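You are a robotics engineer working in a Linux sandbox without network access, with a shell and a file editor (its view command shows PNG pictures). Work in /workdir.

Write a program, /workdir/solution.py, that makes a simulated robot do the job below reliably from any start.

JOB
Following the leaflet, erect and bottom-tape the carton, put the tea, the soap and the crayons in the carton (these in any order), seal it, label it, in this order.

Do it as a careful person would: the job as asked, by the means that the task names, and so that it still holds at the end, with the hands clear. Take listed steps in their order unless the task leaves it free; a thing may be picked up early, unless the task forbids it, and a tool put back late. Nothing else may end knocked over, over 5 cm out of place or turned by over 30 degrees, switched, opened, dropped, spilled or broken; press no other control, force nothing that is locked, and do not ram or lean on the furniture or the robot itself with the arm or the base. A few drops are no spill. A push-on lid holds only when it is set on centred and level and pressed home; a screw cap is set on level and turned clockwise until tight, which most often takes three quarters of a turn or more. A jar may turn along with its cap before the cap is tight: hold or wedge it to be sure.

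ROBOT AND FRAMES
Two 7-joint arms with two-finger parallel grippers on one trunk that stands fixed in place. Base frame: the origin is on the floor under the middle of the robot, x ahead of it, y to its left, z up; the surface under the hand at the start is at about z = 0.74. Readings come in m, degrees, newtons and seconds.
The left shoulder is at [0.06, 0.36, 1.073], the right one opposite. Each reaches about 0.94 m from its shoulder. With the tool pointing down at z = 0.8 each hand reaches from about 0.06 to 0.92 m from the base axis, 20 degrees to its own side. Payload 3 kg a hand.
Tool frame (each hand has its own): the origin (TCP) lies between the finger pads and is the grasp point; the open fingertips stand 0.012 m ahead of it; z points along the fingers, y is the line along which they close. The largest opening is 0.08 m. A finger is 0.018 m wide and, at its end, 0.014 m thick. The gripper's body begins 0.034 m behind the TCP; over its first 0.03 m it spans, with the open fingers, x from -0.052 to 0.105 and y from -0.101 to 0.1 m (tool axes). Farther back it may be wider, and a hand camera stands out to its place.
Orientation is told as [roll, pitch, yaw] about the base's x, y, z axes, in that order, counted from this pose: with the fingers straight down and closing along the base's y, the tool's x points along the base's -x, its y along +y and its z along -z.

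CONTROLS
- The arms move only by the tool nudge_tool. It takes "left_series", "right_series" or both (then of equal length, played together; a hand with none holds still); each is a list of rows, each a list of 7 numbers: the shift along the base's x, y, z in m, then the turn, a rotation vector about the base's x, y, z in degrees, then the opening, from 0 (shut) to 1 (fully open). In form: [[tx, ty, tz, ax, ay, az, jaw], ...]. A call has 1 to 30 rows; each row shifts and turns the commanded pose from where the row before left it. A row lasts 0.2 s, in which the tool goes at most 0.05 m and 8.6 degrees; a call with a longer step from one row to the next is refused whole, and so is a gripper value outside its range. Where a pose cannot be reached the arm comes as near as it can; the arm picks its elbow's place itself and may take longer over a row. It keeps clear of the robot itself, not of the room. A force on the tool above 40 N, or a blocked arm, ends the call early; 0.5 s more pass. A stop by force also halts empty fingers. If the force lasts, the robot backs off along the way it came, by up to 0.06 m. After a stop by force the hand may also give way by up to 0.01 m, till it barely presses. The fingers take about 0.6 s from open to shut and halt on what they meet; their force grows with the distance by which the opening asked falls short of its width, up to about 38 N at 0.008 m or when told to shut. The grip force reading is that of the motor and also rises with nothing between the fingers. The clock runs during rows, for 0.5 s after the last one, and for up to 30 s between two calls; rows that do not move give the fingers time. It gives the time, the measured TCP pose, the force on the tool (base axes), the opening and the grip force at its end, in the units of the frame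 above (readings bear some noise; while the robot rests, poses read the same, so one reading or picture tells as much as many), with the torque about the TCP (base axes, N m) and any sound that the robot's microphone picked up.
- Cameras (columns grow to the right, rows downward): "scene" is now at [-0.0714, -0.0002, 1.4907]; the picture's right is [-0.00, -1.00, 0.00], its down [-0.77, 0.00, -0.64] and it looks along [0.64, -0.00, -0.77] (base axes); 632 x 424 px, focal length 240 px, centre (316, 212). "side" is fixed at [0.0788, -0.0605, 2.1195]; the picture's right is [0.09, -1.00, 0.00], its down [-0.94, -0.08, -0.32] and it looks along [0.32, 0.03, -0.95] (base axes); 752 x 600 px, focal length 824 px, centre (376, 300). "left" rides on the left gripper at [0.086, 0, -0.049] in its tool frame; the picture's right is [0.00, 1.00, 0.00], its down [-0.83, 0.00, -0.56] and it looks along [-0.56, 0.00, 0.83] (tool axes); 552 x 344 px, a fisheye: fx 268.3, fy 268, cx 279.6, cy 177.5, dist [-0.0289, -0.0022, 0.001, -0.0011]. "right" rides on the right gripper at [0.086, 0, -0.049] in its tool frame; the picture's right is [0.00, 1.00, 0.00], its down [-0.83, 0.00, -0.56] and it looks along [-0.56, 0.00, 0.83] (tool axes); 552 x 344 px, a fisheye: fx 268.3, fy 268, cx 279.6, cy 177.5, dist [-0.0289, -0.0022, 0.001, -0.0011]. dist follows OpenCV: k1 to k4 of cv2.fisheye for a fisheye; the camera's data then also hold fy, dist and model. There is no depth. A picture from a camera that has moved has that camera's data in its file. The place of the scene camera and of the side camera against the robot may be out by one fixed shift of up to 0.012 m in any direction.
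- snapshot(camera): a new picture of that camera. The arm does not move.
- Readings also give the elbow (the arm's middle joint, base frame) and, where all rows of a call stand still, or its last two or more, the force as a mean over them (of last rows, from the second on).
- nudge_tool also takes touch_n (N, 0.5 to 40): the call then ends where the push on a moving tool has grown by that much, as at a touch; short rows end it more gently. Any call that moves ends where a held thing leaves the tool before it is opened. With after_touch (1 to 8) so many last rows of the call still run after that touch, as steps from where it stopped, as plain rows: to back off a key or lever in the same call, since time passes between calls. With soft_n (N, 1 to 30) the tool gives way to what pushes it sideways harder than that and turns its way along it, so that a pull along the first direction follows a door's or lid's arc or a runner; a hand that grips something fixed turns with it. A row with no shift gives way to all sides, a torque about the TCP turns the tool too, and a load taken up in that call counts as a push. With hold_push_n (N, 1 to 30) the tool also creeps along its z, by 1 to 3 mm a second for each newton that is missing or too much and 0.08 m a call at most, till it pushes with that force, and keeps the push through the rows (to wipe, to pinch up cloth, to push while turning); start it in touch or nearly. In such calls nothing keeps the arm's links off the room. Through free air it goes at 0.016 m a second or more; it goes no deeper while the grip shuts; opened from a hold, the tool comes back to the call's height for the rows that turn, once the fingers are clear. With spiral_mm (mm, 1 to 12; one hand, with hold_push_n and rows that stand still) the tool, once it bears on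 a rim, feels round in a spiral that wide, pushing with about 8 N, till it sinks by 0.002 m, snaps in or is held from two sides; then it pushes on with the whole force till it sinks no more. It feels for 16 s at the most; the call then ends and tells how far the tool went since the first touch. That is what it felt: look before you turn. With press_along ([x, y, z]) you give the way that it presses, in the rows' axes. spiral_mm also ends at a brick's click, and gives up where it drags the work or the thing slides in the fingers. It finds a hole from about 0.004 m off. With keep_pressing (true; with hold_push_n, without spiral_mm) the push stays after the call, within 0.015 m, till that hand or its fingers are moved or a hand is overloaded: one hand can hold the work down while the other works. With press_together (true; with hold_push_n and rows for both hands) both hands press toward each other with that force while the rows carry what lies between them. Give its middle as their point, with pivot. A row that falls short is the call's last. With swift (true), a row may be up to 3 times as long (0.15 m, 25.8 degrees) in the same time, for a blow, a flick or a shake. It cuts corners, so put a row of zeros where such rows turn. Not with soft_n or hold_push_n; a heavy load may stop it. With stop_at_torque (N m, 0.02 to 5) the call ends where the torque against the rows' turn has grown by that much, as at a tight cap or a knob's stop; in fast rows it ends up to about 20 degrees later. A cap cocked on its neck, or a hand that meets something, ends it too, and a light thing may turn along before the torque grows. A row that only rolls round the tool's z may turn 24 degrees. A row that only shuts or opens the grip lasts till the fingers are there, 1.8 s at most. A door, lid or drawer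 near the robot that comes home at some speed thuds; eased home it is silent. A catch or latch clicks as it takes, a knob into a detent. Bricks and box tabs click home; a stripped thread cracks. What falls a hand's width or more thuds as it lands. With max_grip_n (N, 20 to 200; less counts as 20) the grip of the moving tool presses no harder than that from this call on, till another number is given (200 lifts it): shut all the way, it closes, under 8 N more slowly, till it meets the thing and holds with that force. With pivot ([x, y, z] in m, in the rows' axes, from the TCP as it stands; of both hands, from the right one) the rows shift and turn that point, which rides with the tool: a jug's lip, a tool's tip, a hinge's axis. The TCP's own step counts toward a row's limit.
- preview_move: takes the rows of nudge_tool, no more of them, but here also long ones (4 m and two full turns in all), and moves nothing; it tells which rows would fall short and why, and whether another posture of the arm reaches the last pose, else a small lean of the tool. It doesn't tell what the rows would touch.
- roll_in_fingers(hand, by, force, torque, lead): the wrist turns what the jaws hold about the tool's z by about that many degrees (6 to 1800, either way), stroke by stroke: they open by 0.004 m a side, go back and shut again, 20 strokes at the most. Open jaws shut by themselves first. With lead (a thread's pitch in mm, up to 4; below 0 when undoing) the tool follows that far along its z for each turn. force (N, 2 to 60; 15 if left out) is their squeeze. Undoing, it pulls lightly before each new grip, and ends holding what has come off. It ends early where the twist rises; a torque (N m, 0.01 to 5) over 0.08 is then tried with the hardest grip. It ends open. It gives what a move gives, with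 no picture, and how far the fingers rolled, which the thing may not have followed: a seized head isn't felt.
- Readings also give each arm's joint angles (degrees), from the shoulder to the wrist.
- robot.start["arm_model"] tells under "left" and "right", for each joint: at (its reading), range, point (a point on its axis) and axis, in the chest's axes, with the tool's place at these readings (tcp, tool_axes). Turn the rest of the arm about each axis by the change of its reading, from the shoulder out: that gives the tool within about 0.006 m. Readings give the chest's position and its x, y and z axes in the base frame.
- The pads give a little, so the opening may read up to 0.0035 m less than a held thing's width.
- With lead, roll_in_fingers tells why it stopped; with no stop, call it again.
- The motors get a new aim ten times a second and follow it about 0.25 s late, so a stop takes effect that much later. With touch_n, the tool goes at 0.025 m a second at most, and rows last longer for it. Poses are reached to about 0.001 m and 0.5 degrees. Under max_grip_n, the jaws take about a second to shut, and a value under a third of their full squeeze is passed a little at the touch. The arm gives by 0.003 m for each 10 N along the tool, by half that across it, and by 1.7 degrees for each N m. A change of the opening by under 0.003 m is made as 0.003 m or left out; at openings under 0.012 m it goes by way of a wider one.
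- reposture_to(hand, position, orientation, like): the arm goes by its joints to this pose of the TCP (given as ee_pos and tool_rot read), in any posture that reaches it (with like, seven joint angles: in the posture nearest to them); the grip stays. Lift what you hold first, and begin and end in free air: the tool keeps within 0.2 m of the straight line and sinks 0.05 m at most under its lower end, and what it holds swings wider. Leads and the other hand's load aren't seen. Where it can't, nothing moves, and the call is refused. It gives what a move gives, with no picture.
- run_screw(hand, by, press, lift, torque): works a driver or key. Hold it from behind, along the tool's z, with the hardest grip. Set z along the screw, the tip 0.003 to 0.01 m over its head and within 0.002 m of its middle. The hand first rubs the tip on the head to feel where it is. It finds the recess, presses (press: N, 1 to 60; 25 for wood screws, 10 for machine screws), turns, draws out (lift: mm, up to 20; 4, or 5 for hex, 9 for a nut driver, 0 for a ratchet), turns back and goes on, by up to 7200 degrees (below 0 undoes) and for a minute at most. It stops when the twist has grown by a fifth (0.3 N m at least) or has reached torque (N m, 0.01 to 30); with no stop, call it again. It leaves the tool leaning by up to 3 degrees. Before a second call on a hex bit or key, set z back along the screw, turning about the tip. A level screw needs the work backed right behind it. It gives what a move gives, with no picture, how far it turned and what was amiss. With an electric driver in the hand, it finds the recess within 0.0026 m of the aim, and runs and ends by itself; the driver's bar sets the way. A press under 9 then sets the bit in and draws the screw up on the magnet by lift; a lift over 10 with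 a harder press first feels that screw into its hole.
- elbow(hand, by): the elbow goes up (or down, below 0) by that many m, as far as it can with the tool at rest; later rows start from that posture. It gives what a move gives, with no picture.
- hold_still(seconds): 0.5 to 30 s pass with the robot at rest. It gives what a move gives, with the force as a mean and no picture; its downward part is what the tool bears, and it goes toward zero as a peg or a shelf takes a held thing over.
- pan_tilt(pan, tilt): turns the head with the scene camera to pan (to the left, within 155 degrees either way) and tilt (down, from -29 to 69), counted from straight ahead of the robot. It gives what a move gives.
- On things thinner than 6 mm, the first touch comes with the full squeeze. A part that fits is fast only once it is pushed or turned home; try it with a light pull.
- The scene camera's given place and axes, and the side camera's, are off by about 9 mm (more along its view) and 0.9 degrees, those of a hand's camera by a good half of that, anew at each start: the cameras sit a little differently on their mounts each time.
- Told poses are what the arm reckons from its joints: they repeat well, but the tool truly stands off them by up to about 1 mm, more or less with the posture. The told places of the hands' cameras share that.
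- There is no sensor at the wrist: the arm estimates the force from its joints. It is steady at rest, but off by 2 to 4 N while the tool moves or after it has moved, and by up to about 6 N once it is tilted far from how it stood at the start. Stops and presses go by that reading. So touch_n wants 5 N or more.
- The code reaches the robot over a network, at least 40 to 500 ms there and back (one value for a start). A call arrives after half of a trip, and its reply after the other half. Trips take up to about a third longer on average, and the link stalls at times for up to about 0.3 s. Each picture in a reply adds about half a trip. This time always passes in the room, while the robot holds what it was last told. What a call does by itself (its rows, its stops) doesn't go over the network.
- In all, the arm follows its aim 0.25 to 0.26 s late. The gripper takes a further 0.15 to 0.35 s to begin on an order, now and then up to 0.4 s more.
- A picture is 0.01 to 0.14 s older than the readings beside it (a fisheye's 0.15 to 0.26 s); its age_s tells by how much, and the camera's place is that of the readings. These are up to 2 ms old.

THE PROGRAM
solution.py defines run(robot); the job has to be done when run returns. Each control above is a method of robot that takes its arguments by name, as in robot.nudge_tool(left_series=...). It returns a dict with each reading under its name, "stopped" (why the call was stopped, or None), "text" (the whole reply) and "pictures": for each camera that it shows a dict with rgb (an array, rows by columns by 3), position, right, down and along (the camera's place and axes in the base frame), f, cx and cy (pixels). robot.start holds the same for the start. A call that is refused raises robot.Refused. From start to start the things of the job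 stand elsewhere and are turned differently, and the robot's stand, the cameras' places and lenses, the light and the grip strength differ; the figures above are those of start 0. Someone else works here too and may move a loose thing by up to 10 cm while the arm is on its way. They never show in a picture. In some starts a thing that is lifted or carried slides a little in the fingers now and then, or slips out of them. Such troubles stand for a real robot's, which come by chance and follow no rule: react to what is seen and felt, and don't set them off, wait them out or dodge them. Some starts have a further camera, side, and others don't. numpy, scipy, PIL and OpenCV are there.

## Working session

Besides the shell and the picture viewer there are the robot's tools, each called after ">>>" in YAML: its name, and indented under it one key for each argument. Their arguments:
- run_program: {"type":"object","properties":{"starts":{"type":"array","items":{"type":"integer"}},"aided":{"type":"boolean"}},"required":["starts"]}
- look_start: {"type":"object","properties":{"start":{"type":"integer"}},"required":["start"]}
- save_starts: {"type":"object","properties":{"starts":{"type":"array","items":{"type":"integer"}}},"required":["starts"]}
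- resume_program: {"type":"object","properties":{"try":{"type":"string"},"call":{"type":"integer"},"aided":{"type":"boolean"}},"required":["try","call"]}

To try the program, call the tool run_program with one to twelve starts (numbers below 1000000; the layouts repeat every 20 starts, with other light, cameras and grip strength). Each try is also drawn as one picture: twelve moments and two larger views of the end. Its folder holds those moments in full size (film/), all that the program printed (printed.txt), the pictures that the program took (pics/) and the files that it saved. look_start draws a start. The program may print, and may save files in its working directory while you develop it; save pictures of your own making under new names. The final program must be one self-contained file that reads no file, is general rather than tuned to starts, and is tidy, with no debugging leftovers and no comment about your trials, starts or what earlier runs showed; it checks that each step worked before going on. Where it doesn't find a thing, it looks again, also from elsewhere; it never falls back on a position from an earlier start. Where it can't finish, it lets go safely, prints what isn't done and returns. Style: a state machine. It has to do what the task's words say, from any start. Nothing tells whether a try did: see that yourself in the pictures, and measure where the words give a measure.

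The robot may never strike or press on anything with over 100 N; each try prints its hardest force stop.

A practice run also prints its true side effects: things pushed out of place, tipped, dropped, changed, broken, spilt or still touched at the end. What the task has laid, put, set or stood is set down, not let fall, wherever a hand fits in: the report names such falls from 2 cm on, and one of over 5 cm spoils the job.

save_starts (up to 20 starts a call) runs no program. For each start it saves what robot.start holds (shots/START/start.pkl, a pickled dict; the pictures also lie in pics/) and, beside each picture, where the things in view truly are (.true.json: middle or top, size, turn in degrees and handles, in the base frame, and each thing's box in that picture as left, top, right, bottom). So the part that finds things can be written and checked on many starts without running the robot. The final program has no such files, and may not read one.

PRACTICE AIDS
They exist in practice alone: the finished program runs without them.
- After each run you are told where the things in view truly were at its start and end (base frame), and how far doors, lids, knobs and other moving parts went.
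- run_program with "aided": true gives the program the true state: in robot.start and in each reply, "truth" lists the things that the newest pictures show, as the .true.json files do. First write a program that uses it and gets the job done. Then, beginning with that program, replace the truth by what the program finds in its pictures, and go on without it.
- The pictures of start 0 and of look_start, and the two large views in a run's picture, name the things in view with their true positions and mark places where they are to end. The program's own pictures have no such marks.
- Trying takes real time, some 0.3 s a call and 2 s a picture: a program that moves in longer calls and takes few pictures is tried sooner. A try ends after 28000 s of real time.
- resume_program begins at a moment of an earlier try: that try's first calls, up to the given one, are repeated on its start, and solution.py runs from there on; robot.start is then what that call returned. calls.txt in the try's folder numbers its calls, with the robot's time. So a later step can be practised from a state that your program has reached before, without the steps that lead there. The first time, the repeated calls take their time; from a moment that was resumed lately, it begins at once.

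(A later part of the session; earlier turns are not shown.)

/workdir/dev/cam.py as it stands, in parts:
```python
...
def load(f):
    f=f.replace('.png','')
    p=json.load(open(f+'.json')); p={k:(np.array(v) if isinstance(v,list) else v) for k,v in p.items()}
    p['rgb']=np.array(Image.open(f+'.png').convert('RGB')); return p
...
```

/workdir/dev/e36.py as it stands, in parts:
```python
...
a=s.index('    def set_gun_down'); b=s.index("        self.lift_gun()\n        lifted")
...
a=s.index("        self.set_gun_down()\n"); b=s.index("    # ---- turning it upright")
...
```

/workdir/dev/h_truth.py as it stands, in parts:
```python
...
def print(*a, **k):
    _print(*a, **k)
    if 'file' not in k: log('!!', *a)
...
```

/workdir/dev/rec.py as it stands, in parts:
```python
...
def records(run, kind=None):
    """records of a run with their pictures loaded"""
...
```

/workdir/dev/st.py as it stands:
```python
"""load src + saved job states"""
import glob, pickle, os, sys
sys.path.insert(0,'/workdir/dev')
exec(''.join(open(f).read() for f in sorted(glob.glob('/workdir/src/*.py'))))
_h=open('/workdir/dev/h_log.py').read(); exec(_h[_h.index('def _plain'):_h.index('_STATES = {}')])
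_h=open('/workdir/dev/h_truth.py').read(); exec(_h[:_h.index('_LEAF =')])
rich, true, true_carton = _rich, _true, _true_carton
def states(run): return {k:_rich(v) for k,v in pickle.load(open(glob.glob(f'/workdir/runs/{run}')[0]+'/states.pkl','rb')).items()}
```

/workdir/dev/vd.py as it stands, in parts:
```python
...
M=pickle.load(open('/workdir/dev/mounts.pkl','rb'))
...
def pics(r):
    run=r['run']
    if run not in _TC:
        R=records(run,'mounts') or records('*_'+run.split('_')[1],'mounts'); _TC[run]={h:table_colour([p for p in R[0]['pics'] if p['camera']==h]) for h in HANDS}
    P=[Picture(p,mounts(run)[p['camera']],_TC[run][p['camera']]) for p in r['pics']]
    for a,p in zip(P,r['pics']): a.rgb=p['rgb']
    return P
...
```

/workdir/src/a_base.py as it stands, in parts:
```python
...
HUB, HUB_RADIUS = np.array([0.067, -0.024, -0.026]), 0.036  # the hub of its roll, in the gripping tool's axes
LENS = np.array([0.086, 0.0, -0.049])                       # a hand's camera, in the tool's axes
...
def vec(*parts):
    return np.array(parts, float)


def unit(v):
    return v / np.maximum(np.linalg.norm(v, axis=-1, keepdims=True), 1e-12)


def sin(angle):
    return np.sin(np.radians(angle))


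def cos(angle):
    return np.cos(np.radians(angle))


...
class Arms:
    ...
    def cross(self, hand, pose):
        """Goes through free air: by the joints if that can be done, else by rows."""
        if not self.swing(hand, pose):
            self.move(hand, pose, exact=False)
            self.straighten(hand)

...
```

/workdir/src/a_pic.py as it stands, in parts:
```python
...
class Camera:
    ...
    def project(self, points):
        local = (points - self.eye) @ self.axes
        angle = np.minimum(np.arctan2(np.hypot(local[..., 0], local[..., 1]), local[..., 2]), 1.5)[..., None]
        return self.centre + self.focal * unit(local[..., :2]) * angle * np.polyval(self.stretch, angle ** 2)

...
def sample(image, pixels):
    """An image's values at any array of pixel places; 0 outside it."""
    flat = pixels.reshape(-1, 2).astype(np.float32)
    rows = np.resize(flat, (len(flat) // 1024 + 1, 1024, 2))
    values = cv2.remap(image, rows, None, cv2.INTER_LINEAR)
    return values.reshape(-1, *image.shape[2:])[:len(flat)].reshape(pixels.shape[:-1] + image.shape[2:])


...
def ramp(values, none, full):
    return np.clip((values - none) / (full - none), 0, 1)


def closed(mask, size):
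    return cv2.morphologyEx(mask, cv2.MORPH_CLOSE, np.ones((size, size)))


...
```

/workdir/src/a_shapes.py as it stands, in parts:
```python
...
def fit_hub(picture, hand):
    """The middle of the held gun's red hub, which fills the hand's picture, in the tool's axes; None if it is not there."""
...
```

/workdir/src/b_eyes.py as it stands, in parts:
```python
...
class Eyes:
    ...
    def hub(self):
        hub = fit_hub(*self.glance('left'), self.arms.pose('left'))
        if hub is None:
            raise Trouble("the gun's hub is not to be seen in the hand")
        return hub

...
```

```bash
cd /workdir; bash S 084 | cut -c1-330 | awk '!s[substr($0,7)]++'; bash T 084
```

```text
# 084_start63 real 1186 cpu 108: mroo mroo mroo lout lout sup squ ptub spr fend fend fsid cen tgun tap rgun tove spr pac pac pac fend fend fsid tgun tap rgun ppar ppar tlab slab dlab fin 
  630 !! The carton is packed, sealed and labelled.
   f0 g100 g100 l0 l0 l100
# 084_start66 real 1469 cpu 131: mroo mroo lout lout sup squ ptub spr fend fend fsid cen tgun tap rgun tove spr pac pac rec pac pac pac fend fend fsid fsid fsid fsid tgun rec rgun rec rgun rec rgun rec rgun rec tgun tap rgun ppar tlab slab dlab fin 
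  363 !! pack: stopped in row 3 (right hand): the force on the tool passed its limit at 40 N (the readings are from after the stop); the commanded pose is now the measure
  560 !! take_gun: stopped in row 18 (left hand): the held thing left the tool; the commanded pose is now the measured one
  583 !! replace_gun: the left hand cannot reach its pose
   f0 g100 g100 g100 l0 l100
# 084_start75 real 1202 cpu 112: mroo mroo mroo lout lout sup squ ptub spr fend fend fsid cen tgun tap rgun tove spr pac pac pac fend fend fsid tgun tap rgun ppar ppar tlab slab dlab fin 
# 084_start79 real 1331 cpu 122: mroo mroo rec mroo mroo lout lout sup squ ptub spr fend fend fsid tgun rec tgun tap rgun tove spr pac pac pac rec rec pac fend fend fsid tgun tap rgun ppar ppar tlab slab dlab fin 
  57 !! make_room: stopped in row 4 (right hand): the held thing left the tool; the commanded pose is now the measured one
  239 !! take_gun: stopped in row 7 (left hand): the held thing left the tool; the commanded pose is now the measured one
  454 !! pack: stopped in row 5 (right hand): the held thing left the tool; the commanded pose is now the measured one
  458 !! recover: stopped in row 1 (right hand): the force on the tool passed its limit at 40 N (the readings are from after the stop); the commanded pose is now the meas
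   f1 g100 g100 g100 l0 l0 l100
# 084_start84 real 592 cpu 89: mroo mroo mroo lout lout sup squ ptub spr fend fend rec fend rec fend rec fend rec fend rec fend rec fend rec fend rec gup 
  69    see flat  634 391 0.3  ERR 5.4 1.2 -0.1 (0.94, 0.52, 62479, True)
  175 !! fold_ends: the right hand cannot reach its pose
  305 !! Not done: tape the bottom, pack the tea, pack the soap, pack the crayons, tape the top, label the carton
   f0
# 084_start87 real 1435 cpu 131: mroo rec mroo mroo mroo lout lout sup squ ptub spr fend fend fsid cen tgun tap rgun tove spr pac pac pac rec pac fend fend fsid fsid fsid fsid tgun tap rec rgun tgun tap rgun ppar tlab slab dlab fin 
  37 !! make_room: stopped in row 5 (right hand): the held thing left the tool; the commanded pose is now the measured one
  433 !! pack: stopped in row 6 (right hand): the held thing left the tool; the commanded pose is now the measured one
  640 !! tape: stopped in row 2 (left hand): the force on the tool passed its limit at 46 N (the readings are from after the stop); the commanded pose is now the measured
# 084_start89 real 1301 cpu 114: mroo mroo lout lout sup squ ptub spr fend fend fsid cen tgun tap rgun tove spr pac pac pac pac fend fend fsid fsid fsid fsid tgun tap rgun ppar ppar tlab slab dlab fin 
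# 084_start90 real 2241 cpu 156: mroo mroo lout lout sup squ ptub spr fend fend fsid cen tgun tap rec rgun tgun tap rgun tgun tap rec rgun tgun tap rec rgun tgun tap rec rgun tgun tap rec rgun tgun tap rec rgun tgun tap rgun tove spr pac pac pac fend fend fsid fsid fsid fsid tgun tap rgun tgun tap rgun ppar ppar tlab slab dlab f
  220 !! tape: the gun has slipped in the fingers
  265    see carton  539 59 0.2 87 88 88 52 44  ERR -1.7 -0.0 0.5 -0.5 -0.6 -0.6 -0.5 -8.2 (0.92, 0.64, 26377, True)
  339    see carton  540 58 1.0 88 88 88 50 50  ERR -1.2 1.1 0.4 0.0 -1.8 -1.8 -41 -40 (0.95, 0.56, 50328, True) (0.89, 0.47, 44985, True)
  363    see carton  539 57 1.0 87 88 88 49 54  ERR -2.2 0.1 0.4 -0.8 -1.8 -1.8 -41 -36 (0.91, 0.57, 24488, True)
  386    see carton  539 58 1.2 87 88 88 50 50  ERR -1.7 1.0 0.7 -0.5 -1.8 -1.8 -41 -40 (0.89, 0.48, 45336, True)
  410    see carton  539 57 1.0 86 88 88 49 62  ERR -2.2 0.2 0.4 -1.0 -1.8 -1.8 -41 -28 (0.92, 0.56, 24502, True)
  433    see carton  539 58 1.2 87 88 88 50 50  ERR -1.7 1.0 0.7 -0.5 -1.8 -1.8 -41 -40 (0.89, 0.48, 45209, True)
  457    see carton  539 58 1.0 87 88 88 49 78  ERR -2.1 0.3 0.4 -0.8 -1.8 -1.8 -41 -13 (0.94, 0.58, 25066, True)
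  487 !! tape: there is nothing under the left hand
  509    see carton  541 58 0.8 88 88 88 50 50  ERR -1.6 0.9 0.2 0.1 -1.9 -1.9 -41 -40 (0.95, 0.57, 50810, True) (0.89, 0.48, 45476, True)
  533    see carton  541 57 0.8 87 88 88 50 62  ERR -1.7 0.2 0.2 -0.7 -1.9 -1.9 -41 -28 (0.92, 0.56, 24513, True)
  556    see carton  541 58 1.0 88 88 88 50 50  ERR -1.6 0.7 0.4 0.1 -1.9 -1.9 -41 -40 (0.89, 0.47, 45170, True)
  580    see carton  540 57 0.8 87 88 88 49 78  ERR -2.1 0.2 0.2 -0.7 -1.9 -1.9 -41 -12 (0.95, 0.58, 25141, True)
  603    see carton  541 58 1.0 87 88 88 50 51  ERR -1.6 0.7 0.4 -0.4 -1.9 -1.9 -41 -39 (0.89, 0.47, 44865, True)
  627    see carton  540 57 0.8 87 88 88 50 59  ERR -2.1 0.2 0.2 -0.7 -1.9 -1.9 -41 -31 (0.92, 0.57, 24712, True)
  1188 !! Not done: tape the bottom, tape the top
   f0 g100 g100 g100 g100 g100 g100 g100 g100 g100 g100 l0 l0 l100
# 084_start93 real 1537 cpu 121: mroo mroo mroo lout lout lout sup squ ptub spr fend fend fsid cen tgun tap rec rgun tgun tap rgun tove spr pac pac pac fend fend fsid fsid fsid fsid tgun tap rgun ppar tlab slab dlab fin 
  329 !! tape: stopped in row 3 (left hand): the force on the tool passed its limit at 41 N (the readings are from after the stop); the commanded pose is now the measured
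   f0 f3 g100 g100 g100 l0 l100
# 084_start94 real 453 cpu 72: mroo rec mroo rec mroo rec mroo rec mroo rec mroo rec mroo rec mroo rec mroo rec gup 
  84 !! make_room: the tea has been moved
  113 !! make_room: the tea has been moved
  209 !! Not done: erect the carton, tape the bottom, pack the tea, pack the soap, pack the crayons, tape the top, label the carton
# 084_start96 real 1403 cpu 124: mroo mroo mroo mroo lout lout sup squ ptub spr fend fend fsid cen tgun tap rgun tgun tap rgun tove spr pac pac rec pac pac fend fend fsid tgun tap rgun ppar ppar tlab slab dlab fin 
  522 !! pack: stopped in row 4 (right hand): the held thing left the tool; the commanded pose is now the measured one
# 084_start98 real 1249 cpu 107: mroo mroo mroo lout lout sup squ ptub spr fend fend fsid cen tgun tap rgun tove spr pac pac pac fend fend fsid tgun tap rgun ppar tlab slab dlab fin 
   f2 g100 g100 l0 l100
63@237 (0,0.1) 2,0[6] -4,0rr[-6] 4,0[-5] (3,2.6) p0 p0 p4r p7 p9 2,8r[-1] (3,2.6) 3,15rrrrr 2,10rr[-1] (2,2.9) 9,0rr 7,-1r[2] 8,-1[3] 9,-1S[2] 5,0[0]
63@497 (0,0.7) 3,0[5] -4,0rr[-9] 4,-1[-5] (3,3.3) p0 p-1 p2 p8r 4,7r[0] (3,3.1) 2,12rrrrr 2,11r[-1] (2,3.3) 8,0rr 10,1r[-1] 5,-2SrSrS[1] 3,-2[1]
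66@218 (0,0.3) -4,-6[5] -11,-6rr[-7] -4,-6[-5] (3,3.9) p-5 p-5 p0r p3 -4,2r[2] (3,3.7) -5,2rrrrr -4,2rr[1] (2,3.4) 1,-4r -1,-5[2] -1,-6S[2] -2,-6[3]
66@656 (0,0.6) -3,-6[5] -9,-5rr[-8] -3,-5[-4] (3,3.7) p-5 p-6 p1r p2 p4 -5,2r[1] (3,3.4) -4,8rrrr -4,2r[0] (1,2.9) -2,-6r -1,-6[3] -2,-5[2] 0,-4S[3] -3,-6[5]
75@237 (0,0.1) 4,-9[3] -5,-11rr[-6] 3,-8[-5] (3,3.0) p-9 p-7 p-5 p-1r p-1 2,0r[0] (4,2.9) 0,4rrrrr 3,2rr[-1] (2,3.4) 9,-6rr 10,-6r[3] 8,-10[2] 11,-7S[2] 4,-9[2]
75@496 (0,0.8) 4,-6[5] -3,-9rr[-3] 2,-9[-3] (3,3.3) p-10 p-6 p-6 p0r 1,-3r[-1] (3,3.2) 1,4rrrrr 2,0r[-2] (2,3.7) 10,-8r 10,-6r[-1] 8,-10S[-2] 4,-8[-1]
79@277 (0,-0.3) 1,-4[3] -6,-4rr[-7] 1,-4[-5] (2,2.9) p-4 p-3 p3r p5 1,4r[-4] (3,2.7) 0,1rrrr 0,4rr[-2] (1,3.5) 8,-3rr 7,-3r[0] 5,-3[1] 9,-4S[-1] 2,-4[-2]
79@564 (0,0.3) 1,-2[0] -7,-3rr[-10] 0,-3[-7] (2,3.3) p-4 p-3 p-1 p4r 0,3r[-3] (2,3.5) 0,6rrrr 0,2r[-4] (1,4.2) 6,-2rr 7,-2r[-4] 6,-4S[-3] 2,-4[-1]
87@260 (0,0.1) -3,-5[2] -12,-2rr[-3] -4,-5[-4] (2,2.2) p-6 p-4 p-3 p3r -3,1r[-1] (2,2.0) -4,7rrrrrr -4,4r[-3] (1,2.5) 6,-4rr 5,-5r[1] 2,-7S[-1] -2,-7[-1]
87@595 (0,-0.3) -2,-6[5] -12,-2rr[-2] -3,-6r[-1] (4,-0.1) p-7 p-5 p-4 p-1 p3 -2,3r[-6] (3,0.7) -4,6rrrr -3,3rr[-4] (2,1.2) 33,20 -3,-5 STOP
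87@684 (0,0.1) -3,-5[4] -10,-1rr[-6] -3,-6[-3] (3,1.7) p-6 p-5 p-5 p1 -3,4r[-5] (3,2.1) -4,4rrrrr -3,2r[-4] (2,2.6) 5,-4rr 6,-4r[1] 4,-7S[2] -2,-6[4]
89@216 (0,0.1) -2,-6[6] -8,-6rr[-7] -2,-8[-6] (3,2.8) p-7 p-7 p-5 p0r -1,-1r[-5] (3,3.0) -3,2rrrr -1,2rr[-2] (3,3.0) 6,-5rr 3,-4r[2] 2,-5[0] 5,-5S[1] -2,-6[-1]
89@546 (0,0.1) 0,-8[4] -9,-5rr[-7] -1,-6[-8] (4,2.8) p-8 p-5 p-2 p3r -1,1r[-4] (4,3.0) -2,4rrrr -2,4r[-2] (3,2.9) 4,-6rr 6,-7r[1] 3,-7[1] 1,-6S[-1] -1,-9[2]
90@217 (-12,6.0)
90@264 (-1,0.7) 3,-1[8] -5,-3rr[4] 3,-1[5] (-10,7.0) p5 p16 1,12[19] (-7,6.0) 0,17S 0,10[18] (1,-0.8) 10,-1rr 10,-1r[0] 9,-3[0] 10,-2S[0] 3,-2[-2]
90@362 (-12,5.8)
90@409 (-13,6.4)
90@456 (2,-2.4) 3,-1[-1] -5,-2rr[-2] 2,-2[-2] (18,-13.4) p-2 p-1 p-1 p-2 p-1 p-1 p-1 p-1
90@532 (-12,6.0)
90@579 (-12,5.8)
90@626 (-1,0.7) 2,-1[8] -7,-3rr[3] 1,-2[4] (-10,7.5) p5r p15 1,11[19] (-1,3.2) 2,5Srrrrr 1,8rr[5] (-12,9.0) 3,10 3,10[29] 4,12[28] 2,10[24] 3,14[21] 5,17[20] 5,21[17] 5,24[12] 5,26Sr[5] 2,-3rr[-8]
90@943 (-1,0.8) 3,-1[6] -6,-4rr[3] 1,-2[3] (-8,7.4) p2 p15 -1,11[16] (-1,3.9) 1,8Srrrr 1,7r[6] (-6,6.1) 2,7 3,8[17] 3,10[15] 3,11[15] 3,12Sr[11] 2,-2r[0]
90@1043 (-1,0.4) 2,-2[7] -6,-3rr[4] 2,-2[4] (-10,6.8) p7r p15 1,9[18] (-1,2.8) 1,6Srrrr 1,8rr[3] (-9,6.8) 3,7 1,8[18] 3,9[16] 4,11[15] 4,12r[10] 5,15r[11] 4,19[7] 5,24[1] 4,27r[-3] 1,-3r[-3]
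93@258 (2,-0.4) -2,-2[1] -11,-1rr[-7] -1,-3r[-8] (3,2.5) p0 p-1 p0 p4 p6 -1,6r[-2] (4,2.3) -3,8rrrr -2,6rr[-3] (3,2.5) 0,5rr -1,8[-3] 1,9r[-2] 0,11[-3] 1,14r[-4] 0,17[-4] 1,21[-7] 2,25r[-9] 4,28[-11] 0,16rstopped in row  STOP
93@374 (3,-1.2) -2,-1[0] -11,2rr[-10] -2,-2[-8] (7,0.7) p0 p0 p0 p-2 p1 p7 -2,6r[-7] (7,0.5) -2,10rrrr -2,6rr[-7] (7,0.9) 6,0r 6,1r[-3] 2,-1[-4] 5,0S[-4] -1,-1[-5]
93@687 (3,-1.2) -1,-1[1] -10,2rr[-10] 0,-1[-11] (7,0.4) p-2 p1 p0 p-1 p4 p7 -1,7r[-9] (7,0.2) -2,11rrrr -1,8r[-9] (7,0.5) 4,-2r 6,0r[-7] 4,-3[-6] 7,-1S[-6] 0,-1[-5]
96@257 (0,0.3) 0,-2[4] -8,-6rr[-4] 0,-3[-6] (2,3.1) p-4 p-3 p2r p5 -1,4r[0] (2,2.9) -2,7rrrr -1,5rr[0] (2,3.0) 2,5rr 2,8[0] 2,7r[2] 2,8[0] 2,11r[-1] 4,15[-1] 4,19[-2] 4,24r[-4] 5,27[-7] 0,-4S[-17]
96@371 (0,0.1) 0,-3[4] -8,-6rr[-7] -1,-3[-5] (2,2.7) p-4 p-2 p-1 p5r -2,5rr[-3] (3,2.5) -2,8rrrr -1,4rr[1] (2,2.7) 8,-2rr 7,-1r[3] 7,-5[2] 9,-4S[2] 1,-5[-1]
96@654 (0,0.1) 2,-4[6] -10,-5rr[-4] 0,-5[-4] (2,2.8) p-4 p-3 p-1 p4r -1,3r[0] (2,2.7) -2,5rrrrr -3,4r[-1] (2,2.7) 6,-2rr 6,-3r[4] 6,-5[4] 8,-6S[4] 1,-5[3]
98@237 (0,0.3) 1,-4[5] -8,-7rr[-8] 0,-5[-6] (3,3.2) p-5 p-4 p-1 p3r 0,2r[-2] (4,3.2) -1,4rrrr -1,4rr[1] (3,2.7) 5,-5r 6,-4r[2] 4,-5[1] 0,-6[0]
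98@491 (0,0.3) 1,-6[4] -8,-7rr[-11] 0,-6[-9] (3,3.9) p-6 p-6 p-1r p2 -1,4r[-1] (3,3.6) -1,5rrrr 1,4r[-1] (2,3.1) 3,-4r 3,-5[0] 1,-5[1] 4,-5S[0] 0,-6[1]
```

```bash
cd /workdir; export OMP_NUM_THREADS=1; cat dev/v13.py; cat dev/v19.py; cat src/a_pic.py; python3 dev/v13.py '084*'
```

```text
from vd import *
import sys
np.set_printoptions(precision=1)
out=[]; E=[]; last=None
for r in records(sys.argv[1],'hub'):
    p=pics(r)[0]; hand,what=rich(r['args']); g=r['T']['red tape gun']
    c,h=((np.array(v)-hand.p)@hand.R for v in (g['centre'],g['handles'][0])); t=time.time(); hub=fit_hub(p,hand); t=time.time()-t
    roller=c+1.52*(c-h); pitch=np.degrees(np.arctan2(*(c-h)[[2,0]]))
    if hub is None: print(r['run'],what,'NONE'); continue
    if what=='grip': ref=hub; r0=roller; c0=c
    m=hub-ref; pv=m[2]/HUB[0]; e=1000*(pv*0.168-roller[2]+r0[2]); ex=1000*(m[0]+pv*HUB[2]-c[0]+c0[0])
    if len(sys.argv)>2: print(what,hub*1000,'slip %.1f %.1f'%((m[0]+pv*HUB[2])*1000,np.degrees(pv)),'true %.1f %.1f'%((c-c0)[0]*1000,pitch),'roller err %.1f'%e,'%.2fs'%t)
    elif what=='grip': print('\n'+r['run'][9:],hub*1000,end=' ')
    else: print('%.0f%s'%(e,'t' if abs(m[1])>0.003 else ''),end=' ')
    out.append(cv2.resize(np.uint8(255*ramp(p.colour @ np.float32((1, -1, 0)), -0.1, 0.6)*p.lit),None,fx=0.4,fy=0.4))
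out=out[:8]; out+=[out[0]*0]*(8-len(out))
cv2.imwrite('/tmp/a.png',np.vstack([np.hstack(out[:4]),np.hstack(out[4:])]))
"""v19 run from to [n]: whole pictures"""
from vd import *
import sys
g=lambda im:cv2.resize(np.uint8(255*(im/255)**0.7),None,fx=0.7,fy=0.7); out=[]
for r in records(sys.argv[1],'look'):
  for p in r['pics']:
    if int(sys.argv[2])<=p['call']<=int(sys.argv[3]): im=g(p['rgb']); cv2.putText(im,str(p['call'])+p['camera'][0],(3,18),0,0.6,(255,255,0),2); out.append(im)
out=out[:int((sys.argv+[8])[4])]; n=min(4,len(out)); out+=[out[0]*0]*(-len(out)%n)
cv2.imwrite('/tmp/a.png',np.vstack([np.hstack(out[i:i+n]) for i in range(0,len(out),n)])[...,::-1])
# ---------------------------------------------------------------------------- pictures

class Camera:
    """A hand's fisheye camera. mount: how far it sits off its told place (a shift and a turn in its own axes)."""

    def __init__(self, told, mount=np.zeros(6)):
        axes = np.array([told['right'], told['down'], told['along']], float).T
        self.shift = axes @ mount[:3]
        self.eye, self.axes = told['position'] + self.shift, axes @ turn(mount[3:])
        self.focal, self.centre = vec(told['f'], told['fy']), vec(told['cx'], told['cy'])
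        self.stretch = np.r_[np.flip(told['dist']), 1]

    def project(self, points):
        local = (points - self.eye) @ self.axes
        angle = np.minimum(np.arctan2(np.hypot(local[..., 0], local[..., 1]), local[..., 2]), 1.5)[..., None]
        return self.centre + self.focal * unit(local[..., :2]) * angle * np.polyval(self.stretch, angle ** 2)

    def rays(self, pixels):
        flat = (pixels - self.centre) / self.focal
        angles = np.linspace(0, 1.5, 300)
        angle = np.interp(np.linalg.norm(flat, axis=-1, keepdims=True), angles * np.polyval(self.stretch, angles ** 2), angles)
        return np.concatenate([unit(flat) * np.sin(angle), np.cos(angle)], -1) @ self.axes.T


def sample(image, pixels):
    """An image's values at any array of pixel places; 0 outside it."""
    flat = pixels.reshape(-1, 2).astype(np.float32)
    rows = np.resize(flat, (len(flat) // 1024 + 1, 1024, 2))
    values = cv2.remap(image, rows, None, cv2.INTER_LINEAR)
    return values.reshape(-1, *image.shape[2:])[:len(flat)].reshape(pixels.shape[:-1] + image.shape[2:])


def grid(xs, ys, z):
    return np.stack(np.broadcast_arrays(np.asarray(xs)[:, None], np.asarray(ys), z), -1)


def landmarks(told):
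    """SIFT features of a picture, found in its view from above: their pixels and their descriptors."""
    camera, step = Camera(told), 0.0016
    plane = grid(np.arange(0.2, 1.3, step), np.arange(-0.6, 0.85, step), TABLE + 0.03)
    grey = cv2.cvtColor(told['rgb'], cv2.COLOR_RGB2GRAY)
    grey = cv2.convertScaleAbs(grey, alpha=200 / max(np.percentile(grey, 90), 1))
    points, descriptors = cv2.SIFT_create(1200, contrastThreshold=0.02).detectAndCompute(sample(grey, camera.project(plane)), None)
    return camera.project(plane[0, 0] + np.array([(*point.pt[::-1], 0) for point in points]) * step), descriptors


def fit_mounts(views):
    """The mounts of both cameras with which the rays to the same landmarks meet. views: (hand, picture) pairs."""
    features = [landmarks(told) for _, told in views]
    pairs = []
    for i, j in combinations(range(len(views)), 2):
        matches = cv2.BFMatcher().knnMatch(features[i][1], features[j][1], k=2)
        matches = [(best.queryIdx, best.trainIdx) for best, other in matches if best.distance < 0.8 * other.distance]
        if matches:
            pairs.append([(k, features[k][0][list(indices)]) for k, indices in zip((i, j), zip(*matches))])
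    usual = np.tile((0.004, 0.004, 0.005, 0.4, 0.4, 0.4), (2, 1))

    def misses(values):
        mounts = dict(zip(HANDS, values.reshape(2, 6) * usual))
        cameras = [Camera(told, mounts[hand]) for hand, told in views]
        out = []
        for (i, first), (j, second) in pairs:
            a, b, base = cameras[i].rays(first), cameras[j].rays(second), unit(cameras[j].eye - cameras[i].eye)
            out.append(cameras[i].focal[0] * (np.cross(a, b) @ base) / np.sqrt(2 - (a @ base) ** 2 - (b @ base) ** 2))
        return np.concatenate(out)

    values = np.zeros(12)
    for pixels in (12, 4, 1.5):
        sound = abs(misses(values)) < pixels
        values = least_squares(lambda v: np.r_[misses(v)[sound], 0.15 * v], values, loss='soft_l1', f_scale=pixels / 5).x
    return dict(zip(HANDS, values.reshape(2, 6) * usual))


def log_colours(told):
    """For each pixel: red over green, green over blue, and green, as logarithms."""
    return np.log(cv2.GaussianBlur(told['rgb'].astype(np.float32), (0, 0), 0.8) + 4) @ np.float32([[1, 0, 0], [-1, 1, 1], [0, -1, 0]])


def table_colour(pictures):
    """The commonest colour where the table is."""
    places = grid(np.arange(0.45, 0.8, 0.025), np.arange(-0.25, 0.75, 0.025), TABLE)
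    seen = np.vstack([sample(log_colours(told), Camera(told).project(places)).reshape(-1, 3) for told in pictures])
    seen = seen[(seen[:, 2] > 3) & (seen[:, 0] + seen[:, 1] < 0.5)]
    alike = np.linalg.norm((seen[:, None] - seen) * (1, 1, 0.1), axis=2) < 0.03
    return np.median(seen[alike[alike.sum(1).argmax()]], 0)


def ramp(values, none, full):
    return np.clip((values - none) / (full - none), 0, 1)


def closed(mask, size):
    return cv2.morphologyEx(mask, cv2.MORPH_CLOSE, np.ones((size, size)))


class Picture(Camera):
    """A hand camera's picture, its colours counted from the table's."""

    TINTS = {'card': (0.16, 0.19), 'tape': (0.36, 0.52), 'red': (0.8, -0.04), 'paper': (-0.05, -0.1), 'feeder': (-0.11, -0.21),
             'tea': (-0.3, 0.09), 'soap': (0.02, 0.3), 'crayons': (-0.36, -0.5)}

    def __init__(self, told, mount, table):
        super().__init__(told, mount)
        self.colour = log_colours(told) - table
        rows, columns = np.indices(self.colour.shape[:2])
        across, down = (columns - self.centre[0]) / self.focal[0], (rows - self.centre[1]) / self.focal[1]
        fingers = (down > 0.24 + np.maximum(abs(across) - 0.6, 0)) & (abs(across) > 0.27) | (down > 0.55)
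        self.lit = np.hypot(across, down) < 0.99
        self.clear = np.float32(self.lit & ~fingers)
        smooth = cv2.GaussianBlur(self.colour * np.float32((1.5, 1.5, 1)), (0, 0), 0.8)
        slope = ((cv2.Sobel(smooth, -1, 1, 0) + 1j * cv2.Sobel(smooth, -1, 0, 1)) ** 2).sum(2) / 64
        slope /= np.sqrt(abs(slope)) + 1e-9                     # its angle is twice that of an edge's normal
        slope = cv2.GaussianBlur(np.dstack([slope.real, slope.imag]), (0, 0), 1.0)
        strongest = cv2.blur(cv2.dilate(np.linalg.norm(slope, axis=2), np.ones((7, 7))), (5, 5))
        self.edges = np.dstack([slope / np.hypot(strongest, 0.012)[..., None], self.clear])

    def tinted(self, name):
        """How surely, from 0 to 1, each pixel has the hue of a thing."""
        tint = (self.colour[..., 0] + 1j * self.colour[..., 1]) / complex(*self.TINTS[name])
        return np.float32(ramp(tint.real, 0.4, 0.7) * ramp(abs(np.angle(tint, deg=True)), 28, 18)) * self.clear

    def white(self, least=-0.1):
        return self.tinted('paper') * ramp(self.colour[..., 2], least - 0.15, least)

    def bare(self):
        return ramp(np.hypot(self.colour[..., 0], self.colour[..., 1]), 0.06, 0.04) * self.clear

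    def at(self, image, points):
        return sample(image, self.project(points))

    def sees(self, points, faces):
        """Which points are hidden by none of some rectangles."""
        corner, sides = faces[:, 0] - self.eye, faces[:, (1, 3)] - faces[:, :1]
        normal, sight = np.cross(sides[:, 0], sides[:, 1]), points - self.eye
        share = (corner * normal).sum(1) / (sight @ normal.T + 1e-15)
        hidden = share < 0.992
        for side in sides[:, 0], sides[:, 1]:
            hidden &= abs((share * (sight @ side.T) - (corner * side).sum(1)) / (side * side).sum(1) - 0.5) < 0.5
        return ~hidden.any(-1)

63 [ 66.7 -25.4 -22.5] 2 -1t -3 -2 -2 -3t -1t -3t -4t 
63 [ 66.1 -24.6 -22.9] 1 -4t -2 -2 -1 -3t -1t -3t 
66 [ 66.2 -27.6 -28.1] -0 -4t -0 1 0 -0t -1t 1t 
66 [ 67.  -27.7 -27.3] 
66 [ 67.1 -27.7 -26.7] 1 -3t 0 1 -1 1t -0t 1t 0t 
75 [ 63.7 -23.8 -20.2] 0 -2t -2 -1 -0 -3t -4t -3t -1 
75 [ 63.9 -24.  -20.4] -0 -1t -1 -2 -0 -4t -4t -2 
79 [ 64.5 -24.9 -23.4] 
79 [ 65.4 -23.8 -23.8] -2 -2t -1 -4 -1 -3t -2t -4t -4t 
79 [ 65.1 -24.4 -23.1] -3 -3t -1 -1 0 -2t -2t -1t 
87 [ 65.  -27.5 -27.6] -2 -2t -1 -1 -0 1t -0t 0t 
87 [ 65.4 -27.5 -28. ] 1 -3t -5 -3 -1 
87 [ 64.9 -27.3 -28.6] 1 -7t -4 -4 -2 1t 2t 1t 
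89 [ 63.5 -26.  -25.4] 1 -3t -3 -5 -3 -0t -2t -1t -1t 
89 [ 63.4 -26.1 -25.7] 0 -4t -3 -3 -2 -0t -0t -3t -2t 
90 [ 72.  -27.4 -24.6] 
90 [ 71.5 -27.3 -24.3] 20 11t 20 24 -1 3t 4t 4t 13t 
90 [ 71.4 -27.6 -24. ] 
90 [ 71.9 -27.6 -24.9] 
90 [ 71.6 -27.4 -25.5] -37t 9t 19 
90 [ 71.8 -27.7 -26. ] 
90 [ 60.8 -28.6 -17.8] 
90 [ 71.5 -27.5 -25.5] 3 14t 19 6 24 7t 8t 6t 6t 6t 4t 2t -4t 5 
90 [ 70.8 -27.6 -26. ] 2 14t 17 6 11 10t 10t 7t 5t 4 
90 [ 70.9 -27.3 -23.7] 17 11t 17 5t 16 5t 6t 5t 5t 5t 5t -0t -1t 3 
93 [ 62.7 -23.9 -23.9] -3 -4t -4 -3 -2 -5t -5t -6t -6t -4t -7t -7t -9t 
93 [ 60.1 -23.4 -22.4] -3 -8t -7 -7 -6 -6t -7t -5t -7 
93 [ 59.5 -23.6 -22.3] -4 -8t -10 -8 -7 -10t -8t -8t -7 
96 [ 62.9 -26.3 -23.7] -1 -1t -2 0 -0 -3t 0t -2t -2t -1t -2t -3t -4t -3 
96 [ 62.8 -26.4 -23.1] 0 -3t -1 -2 0 -0t 0t 1t -2t 
96 [ 62.9 -26.3 -23.6] 0 -2t -1 -1 -3 -1t -1t -1t -2t 
98 [ 63.7 -23.3 -22.2] -1 -1t -3 -2 -1 -3t -3t -4t 
98 [ 64.3 -23.5 -22.3] -0 -2t -2 -2 -2 -2t -1t -2t -3t 
```

```bash
cd /workdir; export OMP_NUM_THREADS=1; cat dev/vd.py; cat > dev/v20.py <<'E'
"""v20 run i j k..: hub pictures, rgb / r-g / fit"""
from vd import *
import sys
rs=[r for r in records(sys.argv[1],'hub')]
cols=[]
for i in map(int,sys.argv[2:]):
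    r=rs[i]; p=pics(r)[0]; hand,what=rich(r['args']); hub=fit_hub(p,hand)
    im=np.ascontiguousarray(r['pics'][0]['rgb'][...,::-1])
    if hub is not None:
        n=unit(vec(HUB[2]-hub[2],0,HUB[0])); u=np.cross(Y,n)
        pts=np.array([hand.p+hand.R@(hub+HUB_RADIUS*(u*cos(a)+Y*sin(a))) for a in range(0,360,8)])
        for q in p.project(pts): cv2.circle(im,tuple(map(int,q)),2,(0,255,0),-1)
    d=cv2.applyColorMap(np.uint8(255*ramp(p.colour @ np.float32((1, -1, 0)), -0.2, 0.8)*p.lit),cv2.COLORMAP_JET)
    cols.append(cv2.resize(np.vstack([im,d]),None,fx=0.6,fy=0.6))
cv2.imwrite('/tmp/a.png',np.hstack(cols))
E
python3 dev/v20.py 084_start90 0 1 2 3
```

```text
from st import *; import st, time, cam; from rec import records
np.set_printoptions(linewidth=200,suppress=True,precision=2)
M=pickle.load(open('/workdir/dev/mounts.pkl','rb'))
def mounts(run):
    if run not in M:
        R=records(run,'mounts')
        if not R: return M[[k for k in M if k.split('_')[1]==run.split('_')[1]][0]]
        M[run]=fit_mounts([(p['camera'],p) for p in R[0]['pics']]); pickle.dump(M,open('/workdir/dev/mounts.pkl','wb'))
    return M[run]
_TC={}
def pics(r):
    run=r['run']
    if run not in _TC:
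        R=records(run,'mounts') or records('*_'+run.split('_')[1],'mounts'); _TC[run]={h:table_colour([p for p in R[0]['pics'] if p['camera']==h]) for h in HANDS}
    P=[Picture(p,mounts(run)[p['camera']],_TC[run][p['camera']]) for p in r['pics']]
    for a,p in zip(P,r['pics']): a.rgb=p['rgb']
    return P
def outlines(faces, count):
    shares = np.arange(count)[:, None] / count
    return (faces[:, :, None] * (1 - shares) + np.roll(faces, -1, 1)[:, :, None] * shares).reshape(len(faces), -1, 3)
def draw(p,F,im=None,s=2,size=280,col=(0,255,255)):
    im=(255*(p.rgb/255.)**0.7).astype(np.uint8) if im is None else np.dstack([np.uint8(np.clip(im,0,1)*255)]*3)
    im=cv2.resize(im,None,fx=s,fy=s,interpolation=cv2.INTER_CUBIC); O=outlines(F,14).reshape(-1,3); uv=(p.project(O[p.sees(O,F)])+0.5)*s-0.5
    if col:
        for u in uv: cv2.circle(im,tuple(np.round(u).astype(int)),1,col,-1)
    c=(uv.min(0)+uv.max(0))/2; return cv2.getRectSubPix(im,(int(size*s),int(size*s)),tuple(map(float,np.round(c)+0.5)))
```

View /tmp/a.png

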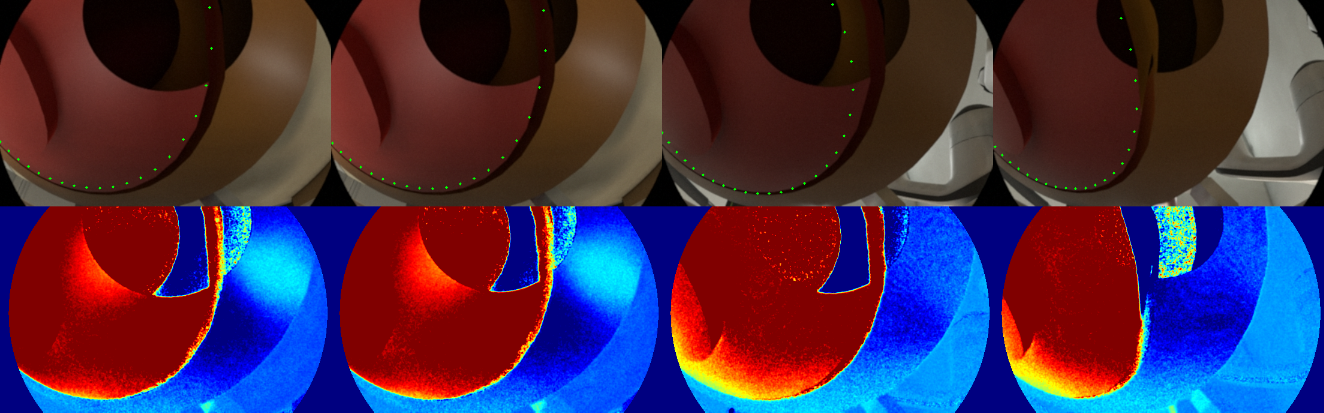

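```bash
cd /workdir; export OMP_NUM_THREADS=1; python3 dev/v20.py 084_start93 0 14 15 17; cd dev; python3 - <<'E'
from vd import *
for k in M:
    if k.startswith('084'):
        r=records(k,'hub')
        if r:
            p=pics(r[0])[0]; hand,_=rich(r[0]['args']); print(k, p.shift@hand.R*1000, M[k]['left'][3:])
E
```

```text
084_start63 [ 1.09 -2.38  3.89] [-0.34  0.36  0.11]
084_start66 [ 7.5  -3.68 -9.08] [ 0.03  0.7  -0.25]
084_start75 [-7.7  -2.21  8.97] [-0.16  0.39  0.36]
084_start79 [0.43 2.34 0.24] [ 0.13  0.6  -0.01]
084_start87 [ 2.2   0.95 -5.09] [ 0.07  0.1  -0.04]
084_start89 [ 2.22  2.64 -1.67] [ 0.11 -0.1  -0.04]
084_start90 [-8.66  3.19  7.21] [-0.33  0.2   0.02]
084_start93 [-5.15  2.7   4.71] [-0.16  0.19  0.15]
084_start96 [  0.96   4.92 -10.88] [ 0.99 -0.45  0.38]
084_start98 [-2.22  0.5  -2.96] [ 0.39 -0.46 -0.22]
```

View /tmp/a.png

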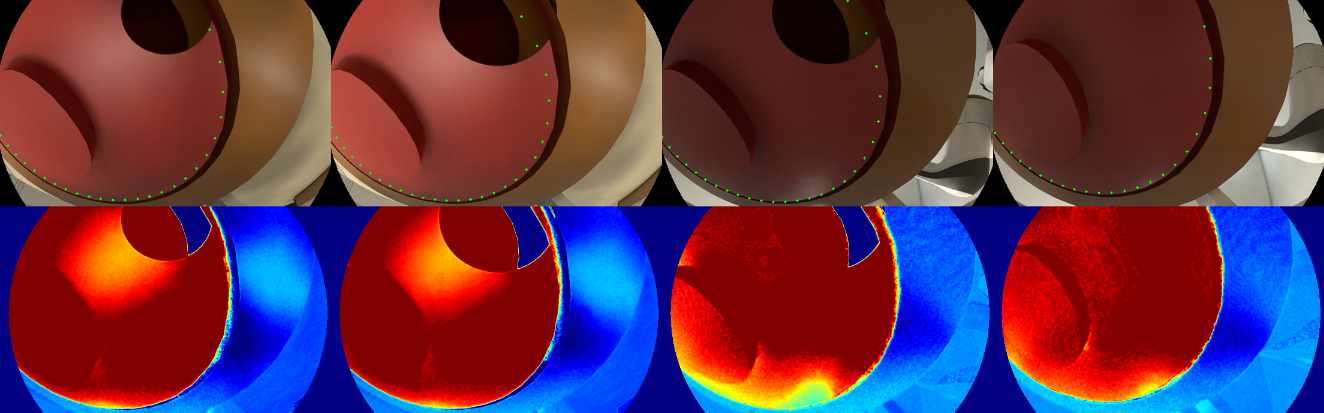

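```bash
cd /workdir/dev; export OMP_NUM_THREADS=1; cat > v21.py <<'E'
from vd import *
import sys
np.set_printoptions(precision=1)
D=[]
for r in records('0[78]*','hub'):
    if r['pics'][0]['camera']!='left' or len(r['args'])!=2: continue
    p=pics(r)[0]; hand,what=rich(r['args']); g=r['T'].get('red tape gun')
    if not g: continue
    c,h=((np.array(v)-hand.p)@hand.R for v in (g['centre'],g['handles'][0]))
    bright = p.colour[..., 2] - np.median(p.colour[..., 2])
    pixels = np.argwhere((p.lit & (bright < 0.8))[::5, ::5])[:, ::-1] * 5
    eye, rays = LENS + p.shift @ hand.R, p.rays(pixels) @ hand.R
    dark_rim = ramp(closed(bright, 31) - bright, 0.3, 0.5)
    red = sample(ramp(p.colour[..., 0] - p.colour[..., 1], 0.2, 0.3) * (1 - dark_rim), pixels)
    D.append((r['run'],what,c,c+1.52*(c-h),eye,rays,red))
pickle.dump(D,open('/tmp/hub.pkl','wb')); print(len(D))
E
python3 v21.py; cat > v22.py <<'E'
from vd import *
D=pickle.load(open('/tmp/hub.pkl','rb'))
def fit(eye,rays,red,mode):
    def f(rays,red,h0):
        def misses(hub):
            normal = vec(HUB[2] - hub[2], 0, HUB[0])
            on_hub = eye - hub + rays * ((hub - eye) @ normal / np.maximum(rays @ normal, 1e-6))[:, None]
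            return ramp(np.linalg.norm(on_hub, axis=1) - HUB_RADIUS, 0.001, -0.001) - red
        return least_squares(misses, h0, x_scale=0.001).x
    k=rays[:,2]<cos(mode[0]); h=f(rays[k],red[k],HUB)
    if mode[1]:
        k=(h-eye)[2]>mode[1]*rays[:,2]; h=f(rays[k],red[k],h)
    return h
for mode in ((0,0),(30,0),(35,0),(40,0),(45,0),(40,0.023),(40,0.026)):
    E={}
    for run,what,c,roller,eye,rays,red in D:
        hub=fit(eye,rays,red,mode)
        if what=='grip': ref,r0,c0=hub,roller,c; continue
        m=hub-ref; pv=m[2]/HUB[0]
        if abs(m[1])<0.003: E.setdefault(run,[]).append((1000*(pv*0.168-roller[2]+r0[2]),1000*(m[0]+pv*HUB[2]-c[0]+c0[0])))
    A=np.vstack(list(E.values())); print(mode,'mean',A.mean(0),'sd',A.std(0),'max',abs(A).max(0),' '.join(f"{k[9:]}:{np.mean(v,0)[0]:.0f}/{abs(np.array(v))[:,0].max():.0f}" for k,v in E.items()))
E
python3 v22.py
```

```text
291
(0, 0) mean [ 0.4  -0.66] sd [6.39 4.37] max [23.54 17.25] 63:-1/3 63:-1/3 63:-1/3 66:0/1 75:-1/2 79:-2/4 87:-2/5 89:-2/5 90:12/24 93:-6/10 96:-1/3 98:-2/3
(30, 0) mean [-0.43 -0.25] sd [1.55 0.9 ] max [5.08 3.36] 63:-1/3 63:-2/3 63:-0/2 66:0/2 75:-1/2 79:-0/2 87:-0/2 89:-2/4 90:1/5 93:-2/4 96:-1/3 98:-1/2
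(35, 0) mean [-0.45 -0.26] sd [1.49 0.9 ] max [5.03 3.07] 63:-1/3 63:-2/3 63:-1/2 66:0/2 75:-1/2 79:-0/2 87:-0/2 89:-2/4 90:1/5 93:-2/4 96:-1/3 98:-1/2
(40, 0) mean [-0.3  -0.39] sd [1.53 0.95] max [5.77 3.39] 63:-1/2 63:-1/2 63:-0/2 66:0/1 75:-1/2 79:-0/2 87:-0/2 89:-1/4 90:2/6 93:-2/4 96:-0/2 98:-1/2
(45, 0) mean [-0.24 -0.45] sd [1.61 1.04] max [6.04 4.22] 63:-1/2 63:-1/2 63:-0/2 66:0/1 75:-1/2 79:-0/2 87:-0/2 89:-1/4 90:2/6 93:-2/5 96:-0/2 98:-1/2
(40, 0.023) mean [-0.69 -0.03] sd [1.83 1.15] max [6.21 3.47] 63:-1/3 63:-1/3 63:-1/2 66:0/1 75:-1/1 79:-2/4 87:-2/5 89:-2/5 90:2/6 93:-2/4 96:-1/3 98:-2/3
(40, 0.026) mean [-0.5  -0.23] sd [1.82 1.24] max [6.64 4.08] 63:-1/3 63:-1/2 63:-0/2 66:0/1 75:-0/2 79:-1/3 87:-2/5 89:-2/5 90:2/7 93:-1/4 96:-1/3 98:-2/3
```

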